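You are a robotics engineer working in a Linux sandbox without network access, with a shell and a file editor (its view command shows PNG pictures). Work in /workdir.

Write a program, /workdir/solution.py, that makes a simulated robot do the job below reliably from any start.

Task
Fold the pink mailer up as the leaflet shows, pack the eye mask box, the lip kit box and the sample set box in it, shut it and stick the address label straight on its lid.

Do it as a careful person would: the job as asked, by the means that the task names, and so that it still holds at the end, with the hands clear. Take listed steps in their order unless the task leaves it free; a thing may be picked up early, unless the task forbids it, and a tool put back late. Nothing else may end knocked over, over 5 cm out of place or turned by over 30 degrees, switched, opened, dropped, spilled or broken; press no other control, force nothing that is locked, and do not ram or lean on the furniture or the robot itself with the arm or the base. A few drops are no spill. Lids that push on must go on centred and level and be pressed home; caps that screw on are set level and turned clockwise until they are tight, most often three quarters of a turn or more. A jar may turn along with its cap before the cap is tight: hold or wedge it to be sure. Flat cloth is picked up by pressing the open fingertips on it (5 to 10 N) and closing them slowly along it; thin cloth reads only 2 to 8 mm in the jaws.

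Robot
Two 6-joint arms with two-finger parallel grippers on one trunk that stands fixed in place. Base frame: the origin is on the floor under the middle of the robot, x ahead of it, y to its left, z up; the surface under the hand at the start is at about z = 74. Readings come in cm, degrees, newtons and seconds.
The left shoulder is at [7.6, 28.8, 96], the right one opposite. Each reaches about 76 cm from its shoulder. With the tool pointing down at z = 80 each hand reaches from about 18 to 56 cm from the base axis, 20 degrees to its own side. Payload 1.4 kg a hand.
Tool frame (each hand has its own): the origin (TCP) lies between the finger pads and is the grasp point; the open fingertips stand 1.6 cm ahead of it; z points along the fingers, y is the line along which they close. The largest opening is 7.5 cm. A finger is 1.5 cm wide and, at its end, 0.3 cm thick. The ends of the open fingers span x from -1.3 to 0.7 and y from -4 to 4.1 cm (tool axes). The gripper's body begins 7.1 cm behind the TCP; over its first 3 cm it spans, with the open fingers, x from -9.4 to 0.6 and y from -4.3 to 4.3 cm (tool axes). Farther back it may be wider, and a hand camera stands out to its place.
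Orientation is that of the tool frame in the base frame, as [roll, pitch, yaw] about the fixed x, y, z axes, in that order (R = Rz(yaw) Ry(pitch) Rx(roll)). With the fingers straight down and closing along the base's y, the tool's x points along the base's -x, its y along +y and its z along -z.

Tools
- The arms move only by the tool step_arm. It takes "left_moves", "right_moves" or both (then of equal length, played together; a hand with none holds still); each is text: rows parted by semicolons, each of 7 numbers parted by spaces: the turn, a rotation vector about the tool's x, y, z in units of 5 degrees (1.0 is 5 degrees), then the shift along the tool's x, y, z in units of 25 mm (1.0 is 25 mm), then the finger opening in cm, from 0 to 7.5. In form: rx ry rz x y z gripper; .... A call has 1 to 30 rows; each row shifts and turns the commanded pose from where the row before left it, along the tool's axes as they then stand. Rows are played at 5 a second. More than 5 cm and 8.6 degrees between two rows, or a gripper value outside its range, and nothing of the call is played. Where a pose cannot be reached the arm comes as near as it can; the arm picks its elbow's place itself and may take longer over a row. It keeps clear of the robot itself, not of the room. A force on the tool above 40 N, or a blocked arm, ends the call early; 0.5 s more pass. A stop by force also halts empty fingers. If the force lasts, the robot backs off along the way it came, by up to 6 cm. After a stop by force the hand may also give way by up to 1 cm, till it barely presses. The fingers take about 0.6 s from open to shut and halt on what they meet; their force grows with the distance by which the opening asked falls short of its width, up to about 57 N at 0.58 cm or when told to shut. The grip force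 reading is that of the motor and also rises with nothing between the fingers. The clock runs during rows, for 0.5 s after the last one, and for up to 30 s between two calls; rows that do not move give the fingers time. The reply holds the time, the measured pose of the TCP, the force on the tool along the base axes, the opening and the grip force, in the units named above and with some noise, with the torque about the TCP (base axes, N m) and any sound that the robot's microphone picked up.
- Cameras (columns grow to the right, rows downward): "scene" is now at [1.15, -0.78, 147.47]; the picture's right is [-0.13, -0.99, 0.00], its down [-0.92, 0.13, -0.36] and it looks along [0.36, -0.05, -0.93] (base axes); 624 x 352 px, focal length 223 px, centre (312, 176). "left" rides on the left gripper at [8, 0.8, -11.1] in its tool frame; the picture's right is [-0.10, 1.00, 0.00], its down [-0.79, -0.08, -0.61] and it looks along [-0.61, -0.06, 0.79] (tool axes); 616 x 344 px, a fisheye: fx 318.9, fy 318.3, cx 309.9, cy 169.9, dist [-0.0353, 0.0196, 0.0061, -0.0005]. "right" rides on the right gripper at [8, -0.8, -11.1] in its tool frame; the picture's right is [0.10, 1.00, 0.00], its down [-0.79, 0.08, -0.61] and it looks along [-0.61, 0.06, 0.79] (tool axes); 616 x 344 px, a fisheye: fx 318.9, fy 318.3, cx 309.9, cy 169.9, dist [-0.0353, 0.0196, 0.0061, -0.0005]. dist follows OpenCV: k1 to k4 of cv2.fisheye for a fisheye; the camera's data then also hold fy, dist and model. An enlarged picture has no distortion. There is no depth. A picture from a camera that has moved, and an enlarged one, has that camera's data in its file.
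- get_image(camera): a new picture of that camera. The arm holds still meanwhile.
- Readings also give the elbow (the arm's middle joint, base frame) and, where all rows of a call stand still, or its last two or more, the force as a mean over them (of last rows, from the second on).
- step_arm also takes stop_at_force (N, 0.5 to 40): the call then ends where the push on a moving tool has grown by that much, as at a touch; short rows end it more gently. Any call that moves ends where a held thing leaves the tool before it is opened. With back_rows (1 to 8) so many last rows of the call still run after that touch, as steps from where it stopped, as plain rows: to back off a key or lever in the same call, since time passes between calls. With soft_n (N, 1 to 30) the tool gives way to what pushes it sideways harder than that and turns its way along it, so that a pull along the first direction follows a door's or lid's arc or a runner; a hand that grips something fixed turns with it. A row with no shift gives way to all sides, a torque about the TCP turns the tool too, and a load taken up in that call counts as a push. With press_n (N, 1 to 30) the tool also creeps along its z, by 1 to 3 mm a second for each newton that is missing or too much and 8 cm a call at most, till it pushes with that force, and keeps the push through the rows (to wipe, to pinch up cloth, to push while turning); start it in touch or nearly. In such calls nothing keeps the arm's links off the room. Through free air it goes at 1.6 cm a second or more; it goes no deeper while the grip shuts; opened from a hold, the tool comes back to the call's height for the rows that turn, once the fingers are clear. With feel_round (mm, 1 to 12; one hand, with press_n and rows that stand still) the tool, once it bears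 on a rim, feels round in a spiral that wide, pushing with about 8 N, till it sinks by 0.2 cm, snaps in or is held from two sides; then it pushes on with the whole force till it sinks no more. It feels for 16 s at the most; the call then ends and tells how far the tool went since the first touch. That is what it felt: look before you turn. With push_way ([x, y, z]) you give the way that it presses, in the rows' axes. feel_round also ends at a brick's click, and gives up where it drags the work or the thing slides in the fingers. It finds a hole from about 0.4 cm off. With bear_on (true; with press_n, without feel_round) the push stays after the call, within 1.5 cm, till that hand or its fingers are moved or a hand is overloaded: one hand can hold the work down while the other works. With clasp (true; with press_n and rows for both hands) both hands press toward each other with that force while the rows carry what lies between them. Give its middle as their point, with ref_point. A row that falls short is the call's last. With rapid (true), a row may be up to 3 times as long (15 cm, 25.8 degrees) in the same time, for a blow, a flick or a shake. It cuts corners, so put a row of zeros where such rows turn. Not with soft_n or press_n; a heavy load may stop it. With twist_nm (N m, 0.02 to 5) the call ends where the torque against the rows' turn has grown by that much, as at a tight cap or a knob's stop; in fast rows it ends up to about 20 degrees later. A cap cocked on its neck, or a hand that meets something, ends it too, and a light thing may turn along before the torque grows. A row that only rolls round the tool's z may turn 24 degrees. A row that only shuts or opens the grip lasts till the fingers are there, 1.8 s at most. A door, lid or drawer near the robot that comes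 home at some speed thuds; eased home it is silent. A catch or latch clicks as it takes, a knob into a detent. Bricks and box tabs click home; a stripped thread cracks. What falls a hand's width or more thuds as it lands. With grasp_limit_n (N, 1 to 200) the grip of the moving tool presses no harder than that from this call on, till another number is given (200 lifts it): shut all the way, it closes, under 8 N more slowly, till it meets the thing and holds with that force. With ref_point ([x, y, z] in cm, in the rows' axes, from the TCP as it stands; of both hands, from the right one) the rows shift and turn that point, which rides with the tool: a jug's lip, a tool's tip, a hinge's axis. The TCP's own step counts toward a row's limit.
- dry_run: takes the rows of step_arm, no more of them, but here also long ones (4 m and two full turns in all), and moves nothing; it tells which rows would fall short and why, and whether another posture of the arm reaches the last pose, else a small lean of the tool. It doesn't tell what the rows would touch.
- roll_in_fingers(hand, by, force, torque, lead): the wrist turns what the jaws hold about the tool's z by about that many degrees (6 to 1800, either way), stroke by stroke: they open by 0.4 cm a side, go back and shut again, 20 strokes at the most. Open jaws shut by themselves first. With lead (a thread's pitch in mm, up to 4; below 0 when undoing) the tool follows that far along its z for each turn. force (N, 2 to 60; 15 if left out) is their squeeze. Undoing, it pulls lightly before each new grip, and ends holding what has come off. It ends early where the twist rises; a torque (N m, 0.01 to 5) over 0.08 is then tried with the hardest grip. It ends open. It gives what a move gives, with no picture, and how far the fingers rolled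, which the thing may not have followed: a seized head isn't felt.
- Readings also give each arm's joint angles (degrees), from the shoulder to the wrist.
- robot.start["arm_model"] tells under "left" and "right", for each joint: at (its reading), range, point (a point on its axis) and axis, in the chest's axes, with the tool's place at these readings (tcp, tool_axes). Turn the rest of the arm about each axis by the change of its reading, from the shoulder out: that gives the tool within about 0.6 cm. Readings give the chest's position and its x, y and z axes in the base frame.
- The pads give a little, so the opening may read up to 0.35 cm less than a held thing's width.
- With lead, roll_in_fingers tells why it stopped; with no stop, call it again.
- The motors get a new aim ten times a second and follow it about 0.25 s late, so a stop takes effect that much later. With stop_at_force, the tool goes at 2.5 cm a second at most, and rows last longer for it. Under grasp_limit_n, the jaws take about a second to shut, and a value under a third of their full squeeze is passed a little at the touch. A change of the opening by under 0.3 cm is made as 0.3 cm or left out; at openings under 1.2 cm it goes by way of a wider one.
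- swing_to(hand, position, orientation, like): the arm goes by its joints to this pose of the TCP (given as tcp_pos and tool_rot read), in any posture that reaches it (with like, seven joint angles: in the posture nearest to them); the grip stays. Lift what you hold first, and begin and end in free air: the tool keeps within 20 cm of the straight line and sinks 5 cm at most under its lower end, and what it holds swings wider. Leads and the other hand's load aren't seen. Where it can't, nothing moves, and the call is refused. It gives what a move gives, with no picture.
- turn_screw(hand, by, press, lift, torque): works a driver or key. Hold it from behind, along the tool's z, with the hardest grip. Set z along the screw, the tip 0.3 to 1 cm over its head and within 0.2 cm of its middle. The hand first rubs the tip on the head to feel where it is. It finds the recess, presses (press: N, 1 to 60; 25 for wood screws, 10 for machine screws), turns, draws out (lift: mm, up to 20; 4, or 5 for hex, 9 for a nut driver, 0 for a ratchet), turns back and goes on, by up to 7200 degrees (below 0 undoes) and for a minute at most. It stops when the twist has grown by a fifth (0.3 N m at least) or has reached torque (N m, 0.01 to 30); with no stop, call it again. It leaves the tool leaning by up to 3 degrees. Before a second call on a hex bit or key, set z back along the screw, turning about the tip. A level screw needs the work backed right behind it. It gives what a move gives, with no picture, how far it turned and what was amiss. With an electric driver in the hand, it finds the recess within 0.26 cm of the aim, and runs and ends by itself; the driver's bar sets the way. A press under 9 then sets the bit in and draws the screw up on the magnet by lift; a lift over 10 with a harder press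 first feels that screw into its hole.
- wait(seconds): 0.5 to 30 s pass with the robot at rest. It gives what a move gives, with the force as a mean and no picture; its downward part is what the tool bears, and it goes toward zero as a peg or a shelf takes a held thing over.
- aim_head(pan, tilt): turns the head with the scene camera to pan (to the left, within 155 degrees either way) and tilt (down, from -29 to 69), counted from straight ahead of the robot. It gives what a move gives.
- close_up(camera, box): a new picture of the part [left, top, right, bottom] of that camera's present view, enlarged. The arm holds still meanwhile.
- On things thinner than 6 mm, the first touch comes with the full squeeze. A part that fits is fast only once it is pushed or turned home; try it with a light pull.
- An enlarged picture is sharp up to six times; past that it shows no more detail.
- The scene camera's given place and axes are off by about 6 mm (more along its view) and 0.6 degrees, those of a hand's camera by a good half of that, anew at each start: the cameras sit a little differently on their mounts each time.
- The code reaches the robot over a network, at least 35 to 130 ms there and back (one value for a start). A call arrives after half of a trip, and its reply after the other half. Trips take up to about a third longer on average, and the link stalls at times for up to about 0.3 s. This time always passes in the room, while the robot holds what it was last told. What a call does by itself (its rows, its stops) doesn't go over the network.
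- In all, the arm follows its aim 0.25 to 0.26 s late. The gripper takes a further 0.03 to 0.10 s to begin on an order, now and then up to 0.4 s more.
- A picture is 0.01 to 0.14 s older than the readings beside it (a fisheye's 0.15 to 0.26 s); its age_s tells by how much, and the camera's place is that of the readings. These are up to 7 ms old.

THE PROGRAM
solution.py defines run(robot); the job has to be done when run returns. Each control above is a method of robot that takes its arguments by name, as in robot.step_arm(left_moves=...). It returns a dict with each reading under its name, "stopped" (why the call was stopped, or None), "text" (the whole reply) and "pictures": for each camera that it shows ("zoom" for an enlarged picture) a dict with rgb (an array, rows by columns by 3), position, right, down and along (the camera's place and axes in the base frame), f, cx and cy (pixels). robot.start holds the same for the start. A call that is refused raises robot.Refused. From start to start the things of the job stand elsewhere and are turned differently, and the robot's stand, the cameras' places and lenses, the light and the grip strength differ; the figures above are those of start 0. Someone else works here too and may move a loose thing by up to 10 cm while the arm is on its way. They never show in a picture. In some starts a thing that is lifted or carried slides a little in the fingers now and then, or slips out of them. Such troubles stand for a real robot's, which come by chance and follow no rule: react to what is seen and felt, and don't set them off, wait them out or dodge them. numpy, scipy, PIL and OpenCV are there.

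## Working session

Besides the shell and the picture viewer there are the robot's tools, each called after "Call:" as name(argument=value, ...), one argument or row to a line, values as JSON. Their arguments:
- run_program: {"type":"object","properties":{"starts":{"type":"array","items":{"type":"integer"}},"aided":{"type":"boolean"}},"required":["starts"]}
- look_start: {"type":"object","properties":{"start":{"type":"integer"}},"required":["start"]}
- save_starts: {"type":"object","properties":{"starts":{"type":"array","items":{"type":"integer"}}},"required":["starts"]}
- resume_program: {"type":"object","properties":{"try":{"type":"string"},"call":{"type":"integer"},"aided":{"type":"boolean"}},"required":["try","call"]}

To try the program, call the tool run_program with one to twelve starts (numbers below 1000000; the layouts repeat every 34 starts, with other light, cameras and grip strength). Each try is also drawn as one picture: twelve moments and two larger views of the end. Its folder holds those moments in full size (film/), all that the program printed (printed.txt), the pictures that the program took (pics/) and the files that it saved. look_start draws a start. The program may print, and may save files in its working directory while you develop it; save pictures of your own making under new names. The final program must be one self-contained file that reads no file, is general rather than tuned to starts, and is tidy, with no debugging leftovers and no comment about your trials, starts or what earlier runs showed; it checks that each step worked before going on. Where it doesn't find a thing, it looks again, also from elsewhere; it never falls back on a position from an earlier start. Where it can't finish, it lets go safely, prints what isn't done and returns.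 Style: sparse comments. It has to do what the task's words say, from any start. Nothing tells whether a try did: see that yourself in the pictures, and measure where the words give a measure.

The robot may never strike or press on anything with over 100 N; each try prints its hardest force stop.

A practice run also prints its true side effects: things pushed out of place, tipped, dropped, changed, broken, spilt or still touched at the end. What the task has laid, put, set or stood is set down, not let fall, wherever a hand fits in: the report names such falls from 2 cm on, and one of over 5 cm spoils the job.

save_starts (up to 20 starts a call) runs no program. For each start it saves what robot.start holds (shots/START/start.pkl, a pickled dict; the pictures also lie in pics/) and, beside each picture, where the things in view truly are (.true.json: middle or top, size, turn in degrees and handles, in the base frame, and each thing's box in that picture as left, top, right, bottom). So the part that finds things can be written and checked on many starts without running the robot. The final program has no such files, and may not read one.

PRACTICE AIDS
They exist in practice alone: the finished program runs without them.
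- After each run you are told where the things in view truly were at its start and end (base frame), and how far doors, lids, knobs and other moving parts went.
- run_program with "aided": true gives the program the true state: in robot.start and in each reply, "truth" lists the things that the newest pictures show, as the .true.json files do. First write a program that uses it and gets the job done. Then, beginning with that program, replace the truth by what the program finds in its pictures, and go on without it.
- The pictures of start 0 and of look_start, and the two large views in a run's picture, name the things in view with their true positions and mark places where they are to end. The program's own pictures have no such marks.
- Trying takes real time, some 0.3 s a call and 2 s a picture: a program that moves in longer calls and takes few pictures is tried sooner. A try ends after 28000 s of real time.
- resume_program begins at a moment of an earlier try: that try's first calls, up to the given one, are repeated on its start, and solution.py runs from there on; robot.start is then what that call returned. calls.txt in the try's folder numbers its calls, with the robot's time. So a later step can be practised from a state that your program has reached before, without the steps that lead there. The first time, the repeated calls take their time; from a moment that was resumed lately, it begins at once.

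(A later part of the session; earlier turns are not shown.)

```bash
cd /workdir && cat dev/lib.py dev/e.py dev/dbg.py
```

```text
def scoop_way(E,d,r,R,f,top,g=3.0):
    """E: point of the edge on the table, d inward"""
    H=E+r*d+0.15*Z
    def arc(a,rr=r,force=2.5,grip=g):
        c,s=cs(a); out=-c*d+s*Z
        return at(H+rr*out,R,grip,f,-force*out)
    return H,arc
def scoop_tool(d,tilt,f,lean=0):
    c,s=cs(tilt); n=d*c+Z*s
    return turn(n*lean)@tool(d*s-Z*c,-f*n)
def carried(pose,Q,centre,shift=np.zeros(3)):
    return pose._replace(p=centre+shift+Q@(pose.p-centre),R=Q@pose.R)
def refit(job,m,free,tag="",uvz=(0,3,4),half=34,shift=1.0,spin=3.0,lift=0,more=()):
    job.m=m; v=see(job,tag,uvz,half); fit=fit_mailer([v,*more],m,shift,spin,free,lift=lift); job.m=fit.mailer
    print("   FIT",fit.mailer.t,round(fit.mailer.yaw,1),"tilt",round(np.degrees(np.arccos(fit.mailer.R[2,2]))),{k:(round(fit.mailer[k]),float(round(fit.spread[k],1))) for k in free},round(fit.share,2),fit.count)
    cv2.imwrite(f"fit{NCALL[0]:03d}.png",draw(v,fit.mailer)); return fit.mailer
def ear_pose(m,ear,r,lean,grip,finger=0,h=3.0,sense=1):
    """fingers in the ear's plane, tips r from its crease"""
    k=1 if ear[-1]=="R" else -1; w=1 if ear[3]=="B" else -1
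    i=NAMES.index(ear); R=m.Rs[i]; c,s=cs(lean)
    return at(m.on(ear,k*(8.98+r),w*(5.9+h)),tool(R@V(-k*c,-w*s,0),k*w*sense*R[:,2]),grip,finger)
def wall_pose(m,th,grip,u=-4.5,r=3.8,lean=30,off=0,finger=0):
    """fingers along the front wall, tips r from its crease; u<0: left hand"""
    mm=m.bent(front=th); R=mm.Rs[NAMES.index("front")]; c,s=cs(lean); k=-np.sign(u)
    return at(mm.on("front",u,-5.9-r,0.15+off),tool(R@V(k*s,c,0),k*R[:,2]),grip,finger)
def pitched(m,a,**ang):
    """front end raised by a about the back crease"""
    Q=turn(-a*m.R[:,0]); c=m(0,5.9,0); return Mailer(Q@m.R,c+Q@(m.t-c),{**m.angles,**ang})
def between(a,b,t): return Mailer.lying(*(a.t+t*(b.t-a.t))[:2],a.yaw+t*wrap(b.yaw-a.yaw))
def side_tool(m,k,tilt,lean):
    """closing in the u-z plane, pointing inward by tilt and to the lid by lean; +y finger is the inner one for k=1"""
    c,s=cs(tilt); cl,sl=cs(lean)
    return tool(m.R@V(-k*s*cl,sl,-c*cl),m.R@V(-c,0,k*s))
def rolled(m,k,a,shift=np.zeros(3)):
    """floor tilted by a about the crease of side k"""
    Q=turn(k*a*m.R[:,1]); c=m(9.33*k,0,0); return Mailer(Q@m.R,c+shift+Q@(m.t-c),m.angles)
def roll_way(m,k=1,v=-0.5):
    """(u,z of the inner fingertip's pad edge, opening, tilt, lean)"""
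    pts=[(19.5,1.2,0,52,10),(18.5,4.5,0,52,12),(16.5,8.0,0,50,15),(13.5,10.2,0,42,18),(10.2,11.0,2,28,22),(7.8,10.8,4,15,25),(5.8,9.6,6,5,25),(4.6,8.0,7,0,25),(4.3,6.4,7,0,25),
         (4.6,4.8,6.2,0,25),(5.5,3.4,4.6,0,25),(6.8,2.5,3.0,0,25),(7.9,2.2,1.8,0,25)]
    return [at(m(k*u,v,z),side_tool(m,k,t,l),g,k) for u,z,g,t,l in pts]
def fold_ears(job,arm,k,m):
    rig=job.rig; U=k*m.R[:,0]; s="R" if k>0 else "L"
    def back(a): return at(m.bent(**{"earB"+s:a}).on("earB"+s,k*(8.98+3.3),5.9+2.4,-0.35),side_tool(m,k,45,np.interp(a,(0,130),(0,45))),0)
    S=back(-20)
    rig.go(arm,S.moved(6*U+6*Z).freely(),S._replace(p=S.p+4*U),S)
    rig.go(arm,*[back(a) for a in range(0,196,15)],speed=2); see(job,uvz=(4*k,0,3),half=20)
    rig.call("wait",seconds=1)
    rig.go(arm,*[back(a) for a in range(150,59,-15)],back(60).moved(4*U+6*Z))
    def front(a): c,s=cs(a); return at(m(k*(9+3.6*c+0.4*s),-5.9+3.6*s-0.6*c,4.6),side_tool(m,k,35,16),0)
    S=front(-30)
    rig.go(arm,S.moved(8*Z).freely(),S);  see(job,uvz=(4*k,0,3),half=20)
    rig.go(arm,*[front(a) for a in range(-15,181,15)],speed=2); tell(job,arm); see(job,uvz=(4*k,0,3),half=20)
    rig.call("wait",seconds=1)
    rig.go(arm,*[front(a) for a in range(165,59,-15)],front(60).moved(8*U+8*Z))
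def carry(job,arm,x,y,yaw,lift=1.5,push=5):
    m=job.m; A=arm.pose.opened(0); m1=Mailer.lying(x,y,yaw,m.angles); A1=carried(A,m1.R@m.R.T,m.t,m1.t-m.t); job.m=m1
    job.rig.go(arm,A.moved(lift*Z),A1.moved(lift*Z),A1.pushing(-push*Z),speed=2); return m1
def roll_side(job,k):
    rig=job.rig; m=job.m; arm,holder=(job.right,job.left)[::k]; U=k*m.R[:,0]
    def P(u,z,g,t,l): return at(m(k*u,-0.3,z),side_tool(m,k,t,l),g,k)
    A1=holder.goal; S=P(19.5,1.8,0,52,10)
    rig.move({holder:[A1.moved(4*Z)],arm:[S.moved(4.3*U+8*Z).freely()]},speed=1.5)
    rig.go(arm,S.moved(4.3*U+1.5*Z),S)
    rig.move({holder:[A1],arm:[P(18.5,4.5,0,52,12)]},speed=1.0,together=True); see(job)
    way=[P(*p) for p in ((16.5,8.0,0,52,14),(13.5,10.2,1,52,16),(10.2,11.0,4,52,18),(7.8,10.4,6.5,54,20),(6.5,8.8,7,56,20),(6.5,7.2,6.6,58,20))]
    rig.go(arm,*way,P(6.9,6.0,6,60,20).pushing(-5*Z),speed=1.5); tell(job,arm,"press",k); peek(job,arm)
    for p in ((5.6,5.2,6,40,22),(5.0,3.8,5.6,20,24),(5.6,2.4,4.4,5,25),(6.6,1.7,3.2,0,25),(7.9,1.6,1.6,0,25)):
        rig.go(arm,P(*p),speed=1.0,spin=5); tell(job,arm,p,k); peek(job,arm)
    def Q(g,t): return at(m(k*8.95,-0.3,1.5),side_tool(m,k,t,25),g)
    for i in range(2):
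        rig.go(arm,*[Q(0,0)]*3,Q(0,-11).pushing(-8*Z),spin=3,grasp_limit_n=200); tell(job,arm,"tilt"); peek(job,arm)
        rig.go(arm,Q(1.5,-11),Q(2.2,-11),Q(2.2,0)); peek(job,arm,"open")
def lid_pose(m,k,s,depth,lean,grip,off=0.0):
    """fingers in the lid's plane, from its side k, leaning to its crease"""
    R=m.Rs[NAMES.index("lid")]; c,sn=cs(lean)
    return at(m.on("lid",k*(8.18-depth),12.19+s,0.15+off),tool(R@V(-k*c,-sn,0),k*R[:,2]),grip)
def hold_lid(job,k):
    arm=job.right if k>0 else job.left; m=job.m; P=lid_pose(m,k,5.5,2.6,12,5,-0.3)
    job.rig.go(arm,P.back(11).freely(),P,lid_pose(m,k,5.5,2.6,12,2.5))
    job.rig.grip(arm,0); tell(job,arm,"hold lid")
def wing_pinch(m,k,grip): return lid_pose(m,k,5.0,2.5,14,grip,0.35)
def fold_wing(job,k):
    rig=job.rig; arm,other=(job.right,job.left)[::k]; m=job.m; wing="wingR" if k>0 else "wingL"
    P=wing_pinch(m,k,1.8)
    def tip(a,f=1.8,g=7.5):
        mm=m.bent(**{wing:a}); r,s,lean=(np.interp(a,(60,130),x) for x in ((4.5,3.3),(6.5,5.2),(30,14)))
        return at(mm.on(wing,k*(8.18+r),12.19+s,-0.2),lid_pose(m,k,0,0,lean,0).R,g,k,f*mm.Rs[NAMES.index(wing)][:,2])
    if arm.grip==0: rig.grip(arm,4); rig.go(arm,arm.goal.back(10))
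    H=other.pose.opened(0)
    rig.move({other:[H.pushing(-8*Z-1.0*m.R[:,1])],arm:[tip(-25,0).back(4).freely(),tip(-25,0)]})
    rig.go(arm,tip(-15,0),*[tip(a) for a in range(0,91,15)],speed=1.2); tell(job,arm,"90",k); peek(job,arm)
    rig.move({other:[H],arm:[tip(110),tip(130),tip(140,1,5),tip(150,0,2.6),P]},speed=1.5); peek(job,arm)
    rig.grip(arm,0,30); tell(job,arm,"wing"); peek(job,arm,"pinched")
    if arm.opening<0.35: raise Failed("wing")
def vee(m,phi,theta,grip=None,r=3.6,u=-3.0,lean=20):
    """the left hand across the tuck's crease"""
    mm=m.bent(lid=phi,tuck=theta); a,b=mm.on("lid",u,23.64-r,0),mm.on("tuck",u,23.64+r,0)
    y=unit(b-a); z=np.cross(m.R[:,0],y); c,s=cs(lean)
    R=tool(c*z+s*m.R[:,0],-y)
    return at(a,R,np.linalg.norm(b-a) if grip is None else grip,1),b

def fold_tuck(job):
    rig=job.rig; arm=job.left; m=job.m; U=m.R[:,0]; lid=m.Rs[NAMES.index("lid")]; c,s=cs(20)
    R=tool(lid@V(s,-c,0),-lid[:,2])
    def tip(a,f=2.8,g=7.5,r=4.7):
        mm=m.bent(tuck=a); n=mm.Rs[NAMES.index("tuck")][:,2]
        return at(mm.on("tuck",-2,23.64+r,-0.15),turn(U*np.interp(a,(-30,0,90,150),(5-m["lid"],-6-m["lid"],15-m["lid"],0)))@R,g,-1,f*n)
    rig.go(arm,tip(-30,0).back(3).freely(),tip(-30,0))
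    rig.go(arm,tip(-10,0),*[tip(a) for a in range(0,91,15)],speed=1.2); tell(job,arm,"90",-1); peek(job,arm)
    P=at(m.on("lid",-2,23.64-4.2,0.5),R,1.8)
    rig.go(arm,*[tip(a) for a in range(105,151,15)],tip(160,1,2.4),P,speed=1.2); peek(job,arm)
    rig.grip(arm,0,30); tell(job,arm,"tuck"); peek(job,arm,"pinched"); rig.call("wait",seconds=3)
    if arm.opening<0.45: raise Failed("tuck")
    rig.grip(arm,3); rig.go(arm,arm.goal.back(7),arm.goal.back(7).moved(6*Z-8*U)); peek(job,arm,"released")
def run(robot):
    job=restore(robot,"/workdir/runs/076_start4/tucked.pkl"); NCALL[0]=267; rig=job.rig; m=job.m
    L,Rt=job.left,job.right; U=m.R[:,0]
    tell(job,Rt); rig.go(Rt,Rt.goal.moved(V(38.5,0,74)-m.t),speed=1)
    m=refit(job,Mailer.lying(38.5,0,m.yaw,m.angles),dict(lid=3,wingL=4),uvz=(0,0,8),half=22)
    fold_wing(job,-1); fold_wing(job,1)
    rig.go(L,L.goal.moved(0*Z)); rig.grip(L,4); rig.go(L,L.goal.back(9),L.goal.opened(7.5).back(9).moved(6*Z))
    job.m=m=m.bent(wingL=103,wingR=172)
    rig.go(Rt,*[wing_pinch(m.bent(lid=a),1,0) for a in (10,20,30,40,50)],speed=1.5,spin=5)
    m=refit(job,m.bent(lid=46,back=91),dict(lid=5,tuck=6),uvz=(0,0,8),half=22); save(job,"lowered")
    phi=m["lid"]+2; V0,_=vee(m,phi,116,r=4.0); S=vee(m,phi,116,7,r=4.0)[0]
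    rig.go(L,S.back(7).freely(),S,V0,speed=1.5); peek(job,L)
    rig.grip(Rt,2.2); rig.go(Rt,Rt.goal.back(9)); see(job,"R off",(0,0,8),22)
    for a in (56,61,66):
        rig.go(L,vee(m,a,116,r=4)[0],speed=0.7); tell(job,L,a,1); peek(job,L,a)
    P=vee(m,67,114,7.5,r=4)[0]
    rig.go(L,P,P,speed=0.7); see(job,"open",(0,0,8),22)
    def top(a): return at(m.bent(lid=a).on("lid",-3,23.64-4,0),V0.R,7.5,1)
    rig.go(L,top(76),top(82),top(88),top(88).pushing(-10*Z),speed=0.7); tell(job,L,"press",1); see(job,"pressed",(0,0,6),22); save(job,"pressed")
    rig.go(L,top(90).moved(7*Z)); job.park(L); see(job,"end",(0,0,6),22)
    job.m=m.bent(lid=90,tuck=90); save(job,"shut")
import pickle, json, time
np.set_printoptions(suppress=True,linewidth=200,precision=2)
TRUE={"front wall":"front","back wall":"back","lid":"lid","tuck flap":"tuck"}
for s_,k_ in (("left","L"),("right","R")):
    for a_,b_ in (("outer wall","outer"),("wall top","top"),("inner wall","inner"),("front ear","earF"),("back ear","earB"),("lid wing","wing")): TRUE[s_+" "+a_]=b_+k_
def things(r):
    t=r.get("truth") or []
    return t.get("things",[]) if isinstance(t,dict) else t
def truth(r):
    out={}
    for t in things(r):
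        if "now" in t and t["name"][12:] in TRUE: out[TRUE[t["name"][12:]]]=t["now"]
        if t["name"]=="pink mailer": out["M"]=(t["centre"],t["yaw"],t["tilt"])
    if "M" in out:
        c,yaw=V(*out["M"][0]),out["M"][1]
        for t in things(r):
            n=TRUE.get(t["name"][12:],""); w={"B":"back","F":"front"}.get(n[3:4])
            if n[:3]=="ear" and w not in out and out.get(n,0)>80 and "centre" in t:
                p=(V(*t["centre"])-c)@rz(yaw); out[w+"~"]=round(bearing((abs(p[1])-5.9,p[2]))-40.6)
    return out
def draw(view,m,color=(0,255,0),im=None):
    if im is None: im=np.ascontiguousarray(view.pic["rgb"][:,:,::-1]).copy()
    for i,n in enumerate(NAMES):
        poly=np.array(PANELS[n][3]); pts=np.concatenate([np.linspace(a,b,8) for a,b in zip(poly,np.roll(poly,-1,0))])
        P=np.c_[pts,np.full(len(pts),0.15)]@m.Rs[i].T+m.ts[i]
        if ((P-view.eye)@view.axes[2]).min()<0.5: continue
        cv2.polylines(im,[np.round(view.px(P)*8).astype(np.int32)],True,color,1,cv2.LINE_AA,3)
    return im
def sheet(ims,cols,name,size=(624,352)):
    ims=[cv2.resize(i,size,interpolation=cv2.INTER_AREA) for i in ims]; ims+=[ims[0]*0]*(-len(ims)%cols)
    cv2.imwrite(name,np.vstack([np.hstack(ims[i:i+cols]) for i in range(0,len(ims),cols)]))
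class Fake:
    def __init__(s,start): s.start=start
def save(job,name):
    r=job.rig
    pickle.dump(dict(head=r.head_error,scene={k:v for k,v in r.scene.items()},m=(job.m.R,job.m.t,job.m.angles),
        arms={h:{k:v for k,v in a.__dict__.items()} for h,a in r.arms.items()},
        extra={k:v for k,v in job.__dict__.items() if k not in('rig','left','right','m')}),open(name+".pkl","wb"))
    print("SAVED",name,"after call",NCALL[0],"t",r.reply.get("time_s"))
def restore(robot,path):
    d=pickle.load(open(path,"rb")); job=Job.__new__(Job); r=job.rig=Rig.__new__(Rig)
    r.robot=robot; r.head_error=d["head"]; r.scene=d["scene"]; r.reply=robot.start; r.arms={}; r.clicks=0
    for h,s in d["arms"].items():
        a=r.arms[h]=Arm.__new__(Arm); a.push=np.zeros(3); a.adrift=True; a.__dict__.update(s); setattr(r,h,a); setattr(job,h,a)
    job.m=Mailer(*d["m"]); job.__dict__.update(d["extra"]); return job
NCALL=[0]
_call=Rig.call
STD=("time_s","left_","right_","left joints","right joints","chest","head pan")
def _logged(self,name,**a):
    r=_call(self,name,**a); NCALL[0]+=1
    for l in r["text"].split("\n"):
        if l and not l.startswith(STD+("stops so far",)) and name!="get_image" and name!="close_up": print("   NOTE",NCALL[0],l[:300])
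    return r
Rig.call=_logged
def tell(job,arm,tag="",finger=0):
    g=arm.goal; off=TIP+finger*g.grip/2*Y
    print(f"{tag} [{NCALL[0]}] {arm.name} tip",job.m.local(arm.tip(finger)),"goal",job.m.local(g.p+g.R@off),"F",arm.force@job.m.R,"open",arm.opening,"grip",job.rig.reply.get(arm.name+"_gripper_force"))
def see(job,tag="",uvz=(0,5,3),half=32):
    v=job.rig.scene_view(job.m(*uvz),half); t=truth(job.rig.reply)
    print("SEE",NCALL[0],tag,brief(t)); return v
def brief(t): return " ".join(f"{k}={x}" for k,x in sorted(t.items()) if k=="M" or abs(x)>2).replace(", ",",")
def peek(job,arm,tag=""):
    v=job.rig.hand_view(arm); t=truth(job.rig.reply)
    print("PEEK",NCALL[0],tag,brief(t)); return v

def closeup(job,arm,finger,tag=""):
    p,R,g=arm.pose[:3]; c=V(310,140)+V(finger*g/2*21.7,0)
    job.rig.call("close_up",camera=arm.name,box=[int(c[0]-80),int(c[1]-45),int(c[0]+80),int(c[1]+45)]); t=truth(job.rig.reply)
    print("CLOSE",NCALL[0],tag,{k:x for k,x in t.items() if k=="M" or abs(x)>0.8})
def micro(job,arm,finger,tag="",half=28):
    p,R,g=arm.pose[:3]; c=V(310,150)+V(finger*g/2*21.7,0)
    job.rig.call("close_up",camera=arm.name,box=[int(c[0]-half),int(c[1]-half),int(c[0]+half),int(c[1]+half)]); t=truth(job.rig.reply)
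    print("MICRO",NCALL[0],tag,{k:x for k,x in t.items() if k=="M" or abs(x)>0.3})
```

```bash
cd /workdir && cat src/c_view.py src/d_model.py src/e_fit.py
```

```text
class View:
    """A picture with its camera's corrected pose."""

    def __init__(self, pic, rig, arm=None):
        self.pic, self.rig, self.arm = pic, rig, arm
        self.rgb = cv2.GaussianBlur(pic["rgb"].astype(np.float32), (0, 0), 0.8) + 6
        self.light = np.log(self.rgb[..., 1])
        self.red = np.log(self.rgb[..., 0]) - self.light
        self.blue = np.log(self.rgb[..., 2]) - self.light
        self.size = V(*self.rgb.shape[1::-1])
        self.given = V(*pic["position"]), np.array([pic["right"], pic["down"], pic["along"]], float)
        if arm:
            self.q, self.opening = arm.q, arm.opening
            self.mount = (self.given[0] - arm.read_p) @ arm.read_R, self.given[1] @ arm.read_R
        self.place()

    def pose(self, error):
        if not self.arm:
            eye, axes = self.given
            return eye + error[:3] @ axes, turn(error[3:]).T @ axes
        p, R = self.arm.true_pose(self.q, error)
        return p + R @ (self.mount[0] + error[12:15]), self.mount[1] @ turn(error[15:]).T @ R.T

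    def place(self, error=None, slip=np.zeros(6)):
        """Set the camera's pose from the calibration and a small slip of this one picture."""
        if error is None:
            error = self.arm.error if self.arm else self.rig.head_error
        eye, axes = self.pose(error)
        self.eye, self.axes = eye + slip[:3], axes @ turn(slip[3:]).T

    def pose_jacobian(self, error):
        eye, axes = self.pose(error)
        moved = [self.pose(error + 0.1 * e) for e in np.eye(len(error))]
        return np.array([np.r_[p - eye, rotvec(a.T @ axes)] for p, a in moved]).T / 0.1

    def px(self, points):
        d, pic = (np.asarray(points, float) - self.eye) @ self.axes.T, self.pic
        if pic.get("model") == "fisheye":
            r = np.hypot(d[..., 0], d[..., 1]) + 1e-9
            t = np.arctan2(r, d[..., 2])
            scale = t * np.polyval(np.r_[pic["dist"][::-1], 1], t * t) / r
        else:
            scale = 1 / np.maximum(d[..., 2], 1e-3)
        return d[..., :2] * scale[..., None] * (pic["f"], pic.get("fy", pic["f"])) + (pic["cx"] - 0.5, pic["cy"] - 0.5)

    def rays(self, px):
        pic = self.pic
        d = (np.asarray(px, float) + 0.5 - (pic["cx"], pic["cy"])) / (pic["f"], pic.get("fy", pic["f"]))
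        depth = np.ones(d.shape[:-1])
        if pic.get("model") == "fisheye":
            r = t = np.linalg.norm(d, axis=-1) + 1e-9
            for _ in range(6):
                t = r / np.polyval(np.r_[pic["dist"][::-1], 1], t * t)
            depth = r / np.tan(t)
        return np.concatenate([d, depth[..., None]], -1) @ self.axes

    def on_level(self, px, z):
        rays = self.rays(px)
        return self.eye + rays * ((z - self.eye[2]) / np.minimum(rays[..., 2:], -1e-6))

    def sees(self, points, border=3):
        px = self.px(points)
        ahead = (points - self.eye) @ self.axes[2] > 2
        return ahead & (px > border).all(-1) & (px < self.size - 1 - border).all(-1)

    def sample(self, image, px):
        px = px.astype(np.float32)
        return cv2.remap(image, px[..., 0], px[..., 1], cv2.INTER_LINEAR, borderMode=cv2.BORDER_REPLICATE)

    def gradient(self, points, normal):
        """How the picture's coordinate along each normal grows as the point moves."""
        return np.stack([((self.px(points + 0.01 * e) - self.px(points - 0.01 * e)) * normal).sum(-1) / 0.02
                         for e in np.eye(3)], -1)


# The blank in flat coordinates: u along the floor, v towards the lid, z up from the table.
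CARD = 0.3
WALL = 6.3


def _panels():
    ear = [(8.98, 6.25), (14.1, 6.25), (14.42, 6.6), (14.42, 10.4), (12.0, 11.72), (8.98, 11.98)]
    wing = [(8.18, 12.4), (9.3, 12.7), (10.4, 13.35), (11.5, 14.35), (12.5, 15.7), (13.5, 17.3),
            (13.5, 21.25), (8.18, 23.0)]
    tuck = [(7.72, 23.64), (7.72, 27.3), (7.55, 28.1), (7.1, 28.75), (6.5, 29.17), (5.7, 29.32)]

    def flip(outline, a, b=1):
        return [(a * u, b * v) for u, v in outline]

    def both(outline):
        return outline + flip(outline, -1)[::-1]

    # name: parent, point on the crease, its axis, outline
    out = {"floor": (None, (0, 0), (1, 0), both([(9.33, -5.9), (9.33, 5.9)])),
           "front": ("floor", (0, -5.9), (-1, 0),
                     both([(9.0, -5.9), (9.0, -12.12), (1.05, -12.12), (0.85, -11.5), (0.35, -11.1)])),
           "back": ("floor", (0, 5.9), (1, 0), both([(9.0, 5.9), (9.0, 12.19)])),
           "lid": ("back", (0, 12.19), (1, 0), both([(8.18, 12.19), (8.18, 23.64)])),
           "tuck": ("lid", (0, 23.64), (1, 0), both(tuck))}
    for side, k in (("R", 1), ("L", -1)):
        for name, parent, u, outline in (
                ("outer", "floor", 9.33, [(9.33, -6.0), (15.63, -6.0), (15.63, 6.0), (9.33, 6.0)]),
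                ("top", "outer" + side, 15.63, [(15.63, -5.6), (16.31, -5.6), (16.31, 5.6), (15.63, 5.6)]),
                ("inner", "top" + side, 16.31, [(16.31, -5.6), (22.42, -5.3), (22.42, 5.3), (16.31, 5.6)]),
                ("earF", "front", 8.98, flip(ear, 1, -1)), ("earB", "back", 8.98, ear), ("wing", "lid", 8.18, wing)):
            out[name + side] = (parent, (u * k, 0), (0, -k), flip(outline, k))
    return out


PANELS = _panels()
NAMES = list(PANELS)


def _carries():
    """carries[i, j]: the crease of panel i moves panel j."""
    out = np.eye(len(NAMES), dtype=bool)
    for j, name in enumerate(NAMES[1:], 1):
        out[:, j] |= out[:, NAMES.index(PANELS[name][0])]
    return out


def _layout():
    ids = np.full((1000, 1000), -1, np.int8)
    for i, name in enumerate(NAMES):
        mask = np.zeros(ids.shape, np.uint8)
        cv2.fillPoly(mask, [np.round((np.array(PANELS[name][3]) + (25, 15)) * 320).astype(np.int32)], 1, shift=4)
        ids[mask > 0] = i
    return ids


CARRIES = _carries()
LAYOUT = _layout()


def panel_at(uv):
    cell = np.clip(np.round((uv + (25, 15)) * 20), 0, 999).astype(int)
    return LAYOUT[cell[..., 1], cell[..., 0]]


def _edge_samples(step=0.6):
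    """Rows of: panel, u, v, outward direction, the panel across the crease or -1."""
    rows = []
    for i, name in enumerate(NAMES):
        outline = np.array(PANELS[name][3])
        for a, b in zip(outline, np.roll(outline, -1, 0)):
            count = max(1, int(np.linalg.norm(b - a) / step))
            normal = unit([(b - a)[1], (a - b)[0]])
            for t in (np.arange(count) + 0.5) / count:
                p = a + (b - a) * t
                out = normal if panel_at(p - 0.15 * normal) == i else -normal
                other = int(panel_at(p + 0.12 * out))
                joined = other >= 0 and (PANELS[NAMES[other]][0] == name or PANELS[name][0] == NAMES[other])
                rows.append((i, *p, *out, other if joined else -1))
    return np.array(rows)


EDGES = _edge_samples()


class Mailer:
    """Pose of the mailer's floor and the angles of its creases."""

    def __init__(self, R, t, angles=None):
        self.R, self.t = R, np.array(t, float)
        self.angles = {**dict.fromkeys(NAMES[1:], 0.0), **(angles or {})}
        frames = {"floor": (self.R, self.t)}
        self.pivots, self.axes = np.zeros((2, len(NAMES), 3))
        for i, name in enumerate(NAMES[1:], 1):
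            parent, point, axis, _ = PANELS[name]
            pivot, Q = V(*point, CARD / 2), turn(V(*axis, 0) * self.angles[name])
            R, t = frames[parent]
            frames[name] = R @ Q, t + R @ (pivot - Q @ pivot)
            self.pivots[i], self.axes[i] = R @ pivot + t, R @ V(*axis, 0)
        self.Rs, self.ts = (np.array(part) for part in zip(*frames.values()))

    @classmethod
    def lying(cls, x, y, yaw, angles=None):
        return cls(rz(yaw), V(x, y, TABLE), angles)

    def __call__(self, u, v, z=0.0):
        return self.t + self.R @ V(u, v, z)

    def __getitem__(self, crease):
        return self.angles[crease]

    def local(self, points):
        return (np.asarray(points) - self.t) @ self.R

    @property
    def yaw(self):
        return bearing(self.R[:, 0])

    def bent(self, **angles):
        return Mailer(self.R, self.t, {**self.angles, **angles})

    def on(self, panel, u, v, z=CARD / 2):
        i = NAMES.index(panel)
        return self.Rs[i] @ V(u, v, z) + self.ts[i]

    def blocks(self, *panels):
        out = []
        for name in panels:
            outline = np.array(PANELS[name][3])
            low, high = outline.min(0), outline.max(0)
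            out.append(Block(self.on(name, *(low + high) / 2), self.Rs[NAMES.index(name)], V(*(high - low) / 2, CARD / 2)))
        return out

    def first_hit(self, eye, points, skip=None):
        """Along the rays from the eye through the points: the nearest panel and its range (1 at the point)."""
        start = np.einsum("kji,kj->ki", self.Rs, eye - self.ts)
        way = (points - eye) @ self.Rs
        reach = (CARD / 2 - start[:, None, 2]) / np.where(np.abs(way[..., 2]) < 1e-6, 1e-6, way[..., 2])
        hit = panel_at(start[:, None, :2] + reach[..., None] * way[..., :2]) == np.arange(len(NAMES))[:, None]
        if skip is not None:
            hit[skip, np.arange(len(points))] = False
        reach = np.where(hit & (reach > 0), reach, np.inf)
        best = reach.min(0)
        return np.where(np.isfinite(best), reach.argmin(0), -1), best


Matches = namedtuple("Matches", "panel points normal offset scale tried")


def edge_matches(view, m, reach):
    """The model's visible edges and how far from them (px) the picture shows them, within reach (cm)."""
    k = EDGES[:, 0].astype(int)
    Rs, ts = m.Rs[k], m.ts[k]
    facing = np.sign(((view.eye - ts) * Rs[:, :, 2]).sum(1))
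    points = np.einsum("nij,nj->ni", Rs, np.c_[EDGES[:, 1:3], CARD / 2 * (1 + facing)]) + ts
    outward = np.einsum("nij,nj->ni", Rs[:, :, :2], EDGES[:, 3:5])
    sight = points - view.eye
    dist = np.linalg.norm(sight, axis=1)
    across = np.cross(sight, np.cross(outward, Rs[:, :, 2]))
    across *= (np.sign((across * outward).sum(1)) / (np.linalg.norm(across, axis=1) + 1e-9))[:, None]
    ok = view.sees(points) & (np.abs((Rs[:, :, 2] * sight).sum(1)) > 0.12 * dist)
    ok &= m.first_hit(view.eye, points - 0.15 * outward, k)[1] > 1 - 0.25 / dist
    ok &= np.maximum(*[m.first_hit(view.eye, points + s * across, k)[0] for s in (0.35, 0.7)]) < 0
    if not ok.any():
        return None
    k, points, across, dist = k[ok], points[ok], across[ok], dist[ok]
    px = view.px(points)
    along = view.px(points + 0.1 * np.cross(outward, Rs[:, :, 2])[ok]) - px
    normal = along[:, ::-1] * (1, -1) / (np.linalg.norm(along, axis=1)[:, None] + 1e-9)
    normal *= np.sign((normal * (view.px(points + 0.1 * across) - px)).sum(1))[:, None]
    scale = view.pic["f"] / dist
    span = np.clip(reach * scale, 2.5, 45)[:, None]
    steps = np.arange(-int(span.max()) - 6, int(span.max()) + 7)
    line = px[:, None] + steps[None, :, None] * normal[:, None]
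    red, light = view.sample(view.red, line), view.sample(view.light, line)
    inside = (line > 0).all(2) & (line < view.size - 1).all(2)
    s = steps[4:-4]
    slope = red[:, 3:-5] - red[:, 5:-3]
    good = (red[:, :-8] - red[:, 8:] > 0.14) & (np.abs(light[:, :-8] - light[:, 8:]) < 0.45)
    good &= (np.abs(s) <= span) & inside[:, :-8] & inside[:, 8:]
    score = np.where(good, slope * np.exp(-0.5 * (s / span) ** 2), 0)
    row, j = np.arange(len(k)), np.clip(score.argmax(1), 1, len(s) - 2)
    a, b, c = slope[row, j - 1], slope[row, j], slope[row, j + 1]
    found = (score[row, j] > 0.03) & (b >= a) & (b >= c)
    offset = s[j] + np.clip(0.5 * (a - c) / np.minimum(a - 2 * b + c, -1e-6), -0.5, 0.5)
    return Matches(k[found], points[found], normal[found], offset[found], scale[found], len(k))


def fingertip(view, k):
    """Where a hand's camera shows the end of an open finger against the pink card, or None."""
    p, R = view.arm.true_pose(view.q)
    x, y = np.round(view.px(p + R @ V(0.6, k * 3.9, 1.62))).astype(int) - 28
    patch = cv2.resize(view.rgb[y:y + 56, x:x + 56, 0], None, fx=4, fy=4, interpolation=cv2.INTER_CUBIC)
    finger, ground = np.percentile(patch[-24:], 15), np.median(patch[:40])
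    if np.percentile(view.red[y:y + 20, x + 8:x + 48], 5) < 0.15:
        return None
    count, labels, stats, _ = cv2.connectedComponentsWithStats((patch < (finger + ground) / 2).astype(np.uint8))
    if count < 2 or ground < 1.7 * finger:
        return None
    rows, columns = np.nonzero(labels == 1 + stats[1:, cv2.CC_STAT_AREA].argmax())
    top = rows.min()
    end = columns[rows < top + 12]
    around = patch[max(0, top - 40):max(1, top - 12), max(0, end.min() - 24):end.max() + 24]
    if top < 30 or rows.max() < len(patch) - 1 or np.ptp(end) > 48 or around.min() < 0.8 * ground:
        return None
    return V(x, y) + (V(end.mean(), top) - 1.5) / 4


def calibrate_camera(arm, views):
    """Fit the hand camera's mount to the fingertips: the arm's errors and their information matrix."""
    info = np.diag(arm.SPREAD ** -2.0)
    seen = {k: [px for px in (fingertip(view, k) for view in views) if px is not None] for k in (-1, 1)}
    seen = {k: np.median(px, 0) for k, px in seen.items() if px}
    if not seen:
        return arm.error, info

    def misses(error):
        views[0].place(error)
        p, R = arm.true_pose(views[0].q, error)
        return np.concatenate([views[0].px(p + R @ V(0.6, k * 3.9, 1.62)) - px for k, px in seen.items()])

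    miss = misses(arm.error)
    J = np.stack([misses(arm.error + 0.1 * e) - miss for e in np.eye(len(info))], 1) / 0.1
    info = info + J.T @ J
    return arm.error - np.linalg.solve(info, J.T @ miss), info


Fit = namedtuple("Fit", "mailer share count spread")


def fit_mailer(views, start, shift=1.5, spin=4.0, free=None, priors=None, lift=0.0,
               reaches=(2.5, 1.8, 1.2, 0.8, 0.5, 0.35)):
    """Fit the mailer's pose and its free creases {name: spread} to the views.

    With priors {arm or None: (mean, information)}, the calibration of those cameras is fitted too.
    """
    free, priors = free or {}, priors or {}
    creases = [NAMES.index(name) for name in free]
    slips = [V(.1, .1, .1, .2, .2, .2) if view.arm else V(.03, .03, .03, .02, .02, .02) for view in views]
    spread = np.r_[shift, shift, 0.03 + lift, 0.1 + 4 * lift, 0.1 + 4 * lift, spin, list(free.values()), np.concatenate(slips)]
    own, first, blocks = 6 + len(free), len(spread), {}
    for key, (mean, _) in priors.items():
        blocks[key], first = slice(first, first + len(mean)), first + len(mean)
    info, x = np.zeros((first, first)), np.zeros(first)
    info[:len(spread), :len(spread)] = np.diag(spread ** -2.0)
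    for key, block in blocks.items():
        info[block, block] = priors[key][1]
    camera = [view.pose_jacobian(priors[view.arm][0]) if view.arm in priors else None for view in views]

    def state():
        for i, view in enumerate(views):
            error = priors[view.arm][0] + x[blocks[view.arm]] if view.arm in priors else None
            view.place(error, x[own + 6 * i:own + 6 * i + 6])
        angles = {name: start[name] + change for name, change in zip(free, x[6:])}
        return Mailer(turn(x[3:6]) @ start.R, start.t + x[:3], {**start.angles, **angles})

    for reach in reaches:
        m, rows, offsets, scales, tried = state(), [], [], [], 0
        for i, view in enumerate(views):
            e = edge_matches(view, m, reach)
            if not e or not len(e.panel):
                continue
            g = view.gradient(e.points, e.normal)
            J = np.zeros((len(g), len(x)))
            J[:, :6] = np.c_[g, np.radians(np.cross(e.points - m.t, g))]
            for j, c in enumerate(creases):
                J[:, 6 + j] = np.radians(np.cross(e.points - m.pivots[c], g) @ m.axes[c]) * CARRIES[c, e.panel]
            J[:, own + 6 * i:own + 6 * i + 6] = moved = -np.c_[g, np.radians(np.cross(e.points - view.eye, g))]
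            if camera[i] is not None:
                J[:, blocks[view.arm]] = moved @ camera[i]
            rows.append(J)
            offsets.append(e.offset)
            scales.append(e.scale)
            tried += e.tried
        if not rows:
            return Fit(start, 0.0, 0, dict(free))
        J, offset, scale = np.vstack(rows), np.concatenate(offsets), np.concatenate(scales)
        step = np.zeros(len(x))
        for _ in range(6):
            weight = 1 / (1 + ((offset - J @ step) / np.maximum(0.35 * reach * scale, 1.2)) ** 2) ** 2
            weight /= 1.5 ** 2 + (0.12 * scale) ** 2
            H = J.T @ (J * weight[:, None]) + info
            step = np.linalg.solve(H, J.T @ (weight * offset) - info @ x)
        x += step
    m = state()
    for key, block in blocks.items():
        if key:
            key.error = priors[key][0] + x[block]
        else:
            views[0].rig.head_error = priors[key][0] + x[block]
    close = int((np.abs(offset - J @ step) < np.maximum(1.5, 0.15 * scale)).sum())
    return Fit(m, close / tried, close, dict(zip(free, np.sqrt(np.diag(np.linalg.inv(H)))[6:])))


class Plan:
    """The view warped onto a level plane, as seen from straight above."""

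    def __init__(self, view, z, x_range, y_range, step):
        xs, ys = np.arange(*x_range, step), np.arange(*y_range, step)
        self.origin, self.step = V(xs[0], ys[0]), step
        self.points = np.stack([*np.meshgrid(xs, ys), np.full((len(ys), len(xs)), z)], -1)
        self.seen = view.sees(self.points, 1)
        px = view.px(self.points)
        self.red, self.blue, self.light = (view.sample(image, px) for image in (view.red, view.blue, view.light))

    def xy(self, cell):
        return self.origin + self.step * np.asarray(cell, float)


def table_colour(view):
    plan = Plan(view, TABLE, (25, 60), (-45, 30), 1.0)
    grey = plan.seen & (np.abs(plan.red) < 0.2) & (np.abs(plan.blue) < 0.25) & (plan.light > 4.2)
    return [np.median(image[grey]) for image in (plan.red, plan.blue, plan.light)]


def find_blank(view):
    """Coarse pose of the flat blank and the share of it that shows pink."""
    plan = Plan(view, TABLE + CARD, (-10, 100), (-65, 70), 0.5)
    red, blue, light = table_colour(view)
    pink = plan.seen & (plan.red - red > 0.2) & (plan.red - red < 0.9) & (plan.blue - blue > -0.08)
    bare = plan.seen & ~pink & (plan.light > light - 0.5)
    evidence = pink.astype(np.float32) - bare
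    grid = np.stack(np.meshgrid(*[np.arange(-31, 31.1, 0.5)] * 2), -1)
    best = (-np.inf,)
    for yaw in range(-180, 180, 3):
        shape = (panel_at(grid @ rz(yaw)[:2, :2]) >= 0).astype(np.float32)
        _, score, _, cell = cv2.minMaxLoc(cv2.matchTemplate(evidence, shape, cv2.TM_CCORR))
        best = max(best, (score / shape.sum(), *(plan.xy(cell) + 31), yaw))
    return Mailer.lying(*best[1:]), best[0]
```

```bash
cd /workdir && cat src/e_gcartons.py src/f_job.py src/g_pack.py dev/dry.py dev/last.sh dev/env.py
```

```text
class Carton(namedtuple("Carton", "name centre yaw")):
    """One of the boxes to pack; its yaw is that of its long side."""
    # size; colour as log red and log blue over green, beyond the table's; tolerance; least brightness
    KINDS = {"eye mask box": (V(9.2, 5.2, 1.6), V(-0.42, 0.01), V(0.25, 0.25), -0.9),
             "lip kit box": (V(8.2, 4.2, 1.7), V(0.9, 0.05), V(0.43, 0.3), -1.6),
             "sample set box": (V(7.0, 4.6, 1.7), V(0.065, -0.125), V(0.08, 0.07), -0.3)}

    @property
    def size(self):
        return self.KINDS[self.name][0]

    @property
    def block(self):
        return Block(self.centre, rz(self.yaw), self.size / 2)

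    def points(self, shares):
        return self.centre + (np.asarray(shares) * self.size / 2) @ rz(self.yaw).T

    def rim(self):
        return self.points([(a, b, 0) for a in np.linspace(-1, 1, 7) for b in np.linspace(-1, 1, 5)])


def find_carton(view, name, base=TABLE, near=None, reach=14.0):
    """The carton standing at the level base and how well (up to 1) it matches the picture."""
    size, colour, tolerance, darkest = Carton.KINDS[name]
    top = base + size[2]
    ranges = ((12, 76), (-64, 26)) if near is None else [(c - reach - 7, c + reach + 7) for c in near[:2]]
    plan = Plan(view, top, *ranges, 0.4)
    red, blue, light = table_colour(view)
    off = np.hypot((plan.red - red - colour[0]) / tolerance[0], (plan.blue - blue - colour[1]) / tolerance[1])
    like = np.clip(3 * (1 - off), -1, 1)
    like[plan.light - light < darkest] = -1
    like[~plan.seen | ((plan.light - light < -0.6) & (like < 0))] = 0
    like = like.astype(np.float32)
    grid = np.stack(np.meshgrid(*[np.arange(-7.2, 7.3, 0.4)] * 2), -1)
    best = (-np.inf,)
    for yaw in range(0, 180, 9):
        beyond = (np.abs(grid @ rz(yaw)[:2, :2]) - size[:2] / 2).max(-1)
        shape = (beyond < 0) / (beyond < 0).sum() - 0.5 * (np.abs(beyond - 1.6) < 0.5) / (np.abs(beyond - 1.6) < 0.5).sum()
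        _, score, _, cell = cv2.minMaxLoc(cv2.matchTemplate(like, shape.astype(np.float32), cv2.TM_CCORR))
        best = max(best, (score, *(plan.xy(cell) + 7.2), yaw))
    close = np.linalg.norm(plan.points[..., :2] - best[1:3], axis=-1) < 8
    points, like = plan.points[close], like[close]
    # The sides show too: a ray meets the carton if it does so at any depth.
    depths = points + (points - view.eye) * np.linspace(0, size[2], 4)[:, None, None] / (view.eye[2] - top)

    def outside(x):
        return (np.abs((depths[..., :2] - x[:2]) @ rz(10 * x[2])[:2, :2]) - size[:2] / 2).max(-1)

    start = V(*best[1:3], best[3] / 10)
    x = minimize(lambda x: like @ np.tanh(outside(x).min(0) / 0.35), start, method="Nelder-Mead",
                 options=dict(initial_simplex=start + np.r_[[np.zeros(3)], 0.6 * np.eye(3)], xatol=0.02, fatol=0.1)).x
    inside, around = like[outside(x)[0] < -0.2] > 0, like[np.abs(outside(x).min(0) - 1) < 0.5] > 0
    share = inside.sum() / max(len(inside), 1) - around.sum() / max(len(around), 1)
    return Carton(name, V(*x[:2], base + size[2] / 2), 10 * x[2]), share


class Job:
    def __init__(self, robot):
        self.rig = Rig(robot)
        self.left, self.right = self.rig.left, self.rig.right
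        self.m = None

    def park_pose(self, arm):
        return at(V(24, 42 * arm.side, 98), ori(20 * arm.side), 7.5).freely()

    def park(self, *arms):
        self.rig.move({arm: [self.park_pose(arm)] for arm in arms})

    def survey(self):
        """Find the blank and calibrate both arms and all cameras against it."""
        rig = self.rig
        self.park(self.left, self.right)
        rig.call("aim_head", pan=0, tilt=62)
        whole = rig.scene_view()
        m, score = find_blank(whole)
        if score < 0.6:
            raise Failed("the flat mailer was not found")
        m = fit_mailer([whole], m).mailer
        views = [whole, rig.scene_view(m(0, 7), 42)]
        priors = {None: (np.zeros(6), np.diag(rig.HEAD_SPREAD ** -2.0))}
        for arm in (self.right, self.left):
            own = []
            for heading, tilt, roll, height in ((15, 10, 0, 15), (75, 12, 0, 10), (45, 30, 55, 9)):
                R = ori(-arm.side * heading, tilt, -arm.side * roll)
                sight = R @ unit(V(-7.4, 0, 12.7))
                spots = sorted((m(u, v) for u, v in ((0, 0), (0, 6), (0, 12), (0, 18), (10, 0), (-10, 0))),
                               key=lambda p: np.linalg.norm(p[:2] - (45, 0)))
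                poses = [at(p + sight * height / sight[2], R, 7.5) for p in spots]
                pose = next((p for p in poses if (p.p - 18 * R[:, 2])[0] > 21 and arm.reaches([p])), None)
                if pose:
                    rig.go(arm, pose, pose)
                    own.append(rig.hand_view(arm))
            self.park(arm)
            priors[arm] = calibrate_camera(arm, own)
            views += own
        fit = fit_mailer(views, m, priors=priors)
        if fit.share < 0.4:
            raise Failed("the cameras do not agree on the mailer's place")
        self.m = fit.mailer

def locate_carton(job, name):
    """Look for a carton with the head camera, then from closer by."""
    rig, m = job.rig, job.m
    job.park(job.right)
    spots = [(V(x, y, TABLE), 30) for x, y in ((43, -30), (45, -5))]
    for centre, half in [(V(44, -27, TABLE), 48), *spots]:
        carton, share = find_carton(rig.scene_view(centre, half), name)
        if share > 0.7:
            return carton
    for x, y in ((34, -32), (50, -30), (45, -12)):
        pose = at(V(x, y, TABLE + 28), ori(bearing((x - 6, y + 30)), 20), 7.5)
        rig.go(job.right, pose.freely(), pose)
        carton, share = find_carton(rig.hand_view(job.right), name)
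        if share > 0.7:
            return carton
    raise Failed(f"the {name} was not found")


def carton_way(job, carton, goal, vias=(), cant=np.eye(3)):
    """Poses from the grasp of a carton over the via points to its goal, or None where the arm cannot do it."""
    arm, opening = job.right, min(carton.size[1] + 2.2, 7.5)
    blocks = job.m.blocks("lid", "tuck", "wingR", "outerR", "front")
    start, end = (c.points((0, 0, -1)) + 0.35 * Z for c in (carton, goal))
    stops = [start + 2.8 * Z, *(vias or [end + 2.8 * Z])]
    best = (0.0, None)
    for lean in (15, 25, 5, 35, -8):
        for heading in carton.yaw + V(0, 180):
            if not arm.reaches([at(start, ori(heading, lean))]):
                continue
            for change in wrap(goal.yaw - heading, 180) + V(0, 180, -180):
                way = [at(start, ori(heading, lean), opening)]
                way += [at(stops[0] + t * (stops[1] - stops[0]), ori(heading + t * change, lean), 0) for t in np.linspace(0, 1, 6)]
                way += [at(p, cant @ way[-1].R, 0) for p in (*stops[2:], end)]
                room, joints = arm.rate(way)
                room = min(room, 2.5, *[arm.clearance(q, blocks) + 1 for q in joints]) - abs(change) / 600
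                best = max(best, (room, way), key=lambda option: option[0])
        if best[0] > 2:
            break
    return best[1]


def rake_carton(job, carton):
    """Pull a carton that lies too far out nearer, with the fingertips behind it."""
    arm = job.right
    out = unit(np.r_[(carton.centre - arm.points[0])[:2], 0])
    behind = carton.points((0, 0, -1)) + (((carton.rim() - carton.centre) @ out).max() + 2.3) * out + 0.4 * Z
    pose = at(behind, ori(bearing(out), 38), 3.5)
    job.rig.go(arm, pose.moved(7 * Z).freely(), pose, pose.moved(-9 * out), pose.moved(-8 * out + 6 * Z), speed=1.5)


def move_carton(job, carton, goal, *route):
    """Set a carton down at its goal; False if it has to be looked for again."""
    rig, arm = job.rig, job.right
    for _ in range(3):
        way = carton_way(job, carton, goal, *route)
        if not way:
            rake_carton(job, carton)
            return False
        over = way[0].back(4.5).moved(1.5 * Z)
        rig.go(arm, over.moved(5 * Z).freely(), over, over)
        seen, share = find_carton(rig.hand_view(arm), carton.name, carton.centre[2] - carton.size[2] / 2, carton.centre)
        print("   carton", carton, seen, share)  #D
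        if share < 0.6:
            return False
        moved = np.linalg.norm(seen.centre - carton.centre) > 1.5 or abs(wrap(seen.yaw - carton.yaw, 180)) > 12
        carton = seen
        if not moved:
            break
    way = carton_way(job, carton, goal, *route)
    if moved or not way:
        return False

    def held():
        print("   held", arm.opening, carton.size[1], rig.reply["right_gripper_force"])  #D
        return abs(arm.opening - carton.size[1] + 0.1) < 0.6

    rig.go(arm, way[0].moved(3 * Z), way[0], speed=1.5)
    rig.go(arm, *[way[0].opened(0)] * 6, grasp_limit_n=12)
    for part in (way[1:-1], [way[-1].moved(0.5 * Z)]):
        if not held():
            rig.go(arm, *[arm.pose.opened(way[0].grip)] * 2, arm.pose.moved(9 * Z).opened(way[0].grip))
            return False
        rig.go(arm, *part, speed=2)
    arrived = held()
    rest, free = way[-1].moved(-0.15 * Z), carton.size[1] + 1.6
    rig.go(arm, rest, speed=0.4)
    rig.go(arm, *[rest.opened(free)] * 3, way[-2].opened(free), grasp_limit_n=200)
    return arrived


def pack(job):
    """Stack the cartons in the middle of the mailer, the largest first."""
    level = TABLE + CARD
    for name, (size, *_) in Carton.KINDS.items():
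        m = job.m
        goal = Carton(name, V(*m(0, 0.3)[:2], level + size[2] / 2 + 0.3), m.yaw)
        vias = [m(23, -2, 3.5), m(18, -1, 9), m(0, -0.2, 9)]
        for _ in range(4):
            carton = locate_carton(job, name)
            if not move_carton(job, carton, goal, vias, turn(6 * m.R[:, 0])):
                continue
            seen, share = find_carton(job.rig.hand_view(job.right), name, level, goal.centre, 5)
            print("   packed", m.local(seen.centre), seen.yaw, share)  #D
            job.rig.go(job.right, job.right.goal.moved(m(16, -3, 6) - m.t))
            if share > 0.5:
                break
        else:
            raise Failed(f"the {name} could not be packed")
        level += size[2]


# offline dry run of solution.py's run() with a kinematic fake robot (no pictures)
import sys,pickle,re
src=open('/workdir/solution.py').read(); exec(src)
class Dry:
    Refused=KeyError
    def __init__(s): s.start=pickle.load(open('/workdir/shots/4/start.pkl','rb'))
def _call(self,name,**a):
    NCALL[0]+=1
    for arm in self.arms.values(): arm.q=arm.aim.copy(); arm.opening=arm.grip; arm.read_p,arm.read_R=arm.forward(arm.q)[:2]
    self.reply=dict(stopped=None,text="",time_s=0,right_gripper_force=0,left_gripper_force=0); return self.reply
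Rig.call=_call
_plan=Arm.plan
def plan(self,way,counts):
    out=_plan(self,way,counts)
    q=np.array([o[0] for o in out]); mg=np.minimum(q-self.limits[:,0],self.limits[:,1]-q).min(0)
    rm=[self.room(qq) for qq in q]
    if min(rm)<1.0: print("  WARN call",NCALL[0]+1,self.name,"room",round(min(rm),1),"step",np.argmin(rm),"/",len(rm),"joint margin",mg.round())
    j=JOB[0]
    if j:
        for n,b in (("feeder",[Block(V(41.8,30.7,77.7),rz(-111),V(6,6,3.8))]),("leaflet",[Block(V(62.6,35.7,87.3),ry(36),V(.5,21,16.5))]),*[(n,j.m.blocks(n)) for n in ("lid","tuck","wingL","wingR","front")]):
            c=[self.clearance(qq,b) for qq in q]
            if min(c)<0: i=np.argmin(c); cc,rr=self.hull(q[i]); print("  HIT call",NCALL[0]+1,self.name,n,round(min(c),1),"step",i,"/",len(c),"sphere",np.argmin(b[0].distance(cc)-rr))
    return out
Arm.plan=plan
JOB=[None]; _restore=restore
def restore(*a): JOB[0]=_restore(*a); return JOB[0]
_move=Rig.move
def move(self,ways,speed=3.0,spin=6.5,**o):
    cn={a:a.counts(w,speed,spin) for a,w in ways.items()}
    if o.get("together"): cn=dict.fromkeys(ways,np.max(list(cn.values()),0))
    pl={a:[s[0] for s in _plan(a,ways[a],cn[a])] if a in ways else [a.aim] for a in (self.left,self.right)}
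    l,r=pl[self.left],pl[self.right]
    g=min(self.left.gap(l[min(i,len(l)-1)],self.right,r[min(i,len(r)-1)]) for i in range(max(len(l),len(r))))
    if g<2: print("  GAP call",NCALL[0]+1,round(g,1))
    return _move(self,ways,speed,spin,**o)
Rig.move=move
see=peek=closeup=micro=lambda *a,**k:NCALL.__setitem__(0,NCALL[0]+1)
truth=lambda r:dict(tuck=100)
tell=save=body=lambda *a,**k:None
def refit(job,m,*a,**k): NCALL[0]+=1; job.m=m; return m
_C={"eye mask box":(46,-43.1,-52),"lip kit box":(29.1,-38.5,-45),"sample set box":(51.3,-26.4,76)}
def find_carton(view,name,base=TABLE,near=None,reach=0): return Carton(name,V(*_C[name][:2],base+0.85),_C[name][2]),1.0
Rig.hand_view=Rig.scene_view=lambda *a:NCALL.__setitem__(0,NCALL[0]+1)
_c2=Rig.call
def _c3(self,name,**a):
    r=_c2(self,name,**a)
    for arm in self.arms.values():
        if arm.grip==0: arm.opening=4.65 if 'pack(job)' in src.split('def run(')[1] else 0.6
    return r
Rig.call=_c3
run(Dry()); print("dry ok",NCALL[0])
#!/bin/bash
# usage: last.sh cols scale from [to]  -> montage of newest run's pictures from index
cd /workdir; r=${RUN:-$(ls -d runs/* | tail -1)}; f=$(ls $r/pics/*.png | grep -v /000_ | sed -n "${3:-1},${4:-\$}p"); python dev/mont.py m1.png $1 $2 $f; echo $r $(echo $f | wc -w)
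import glob
for f in sorted(glob.glob('/workdir/src/[a-y]_*.py')): exec(open(f).read())
exec(open('/workdir/dev/dbg.py').read())
def fresh(s=21): return Job(Fake(pickle.load(open(f'/workdir/shots/{s}/start.pkl','rb'))))
exec(open('/workdir/dev/lib.py').read())
```

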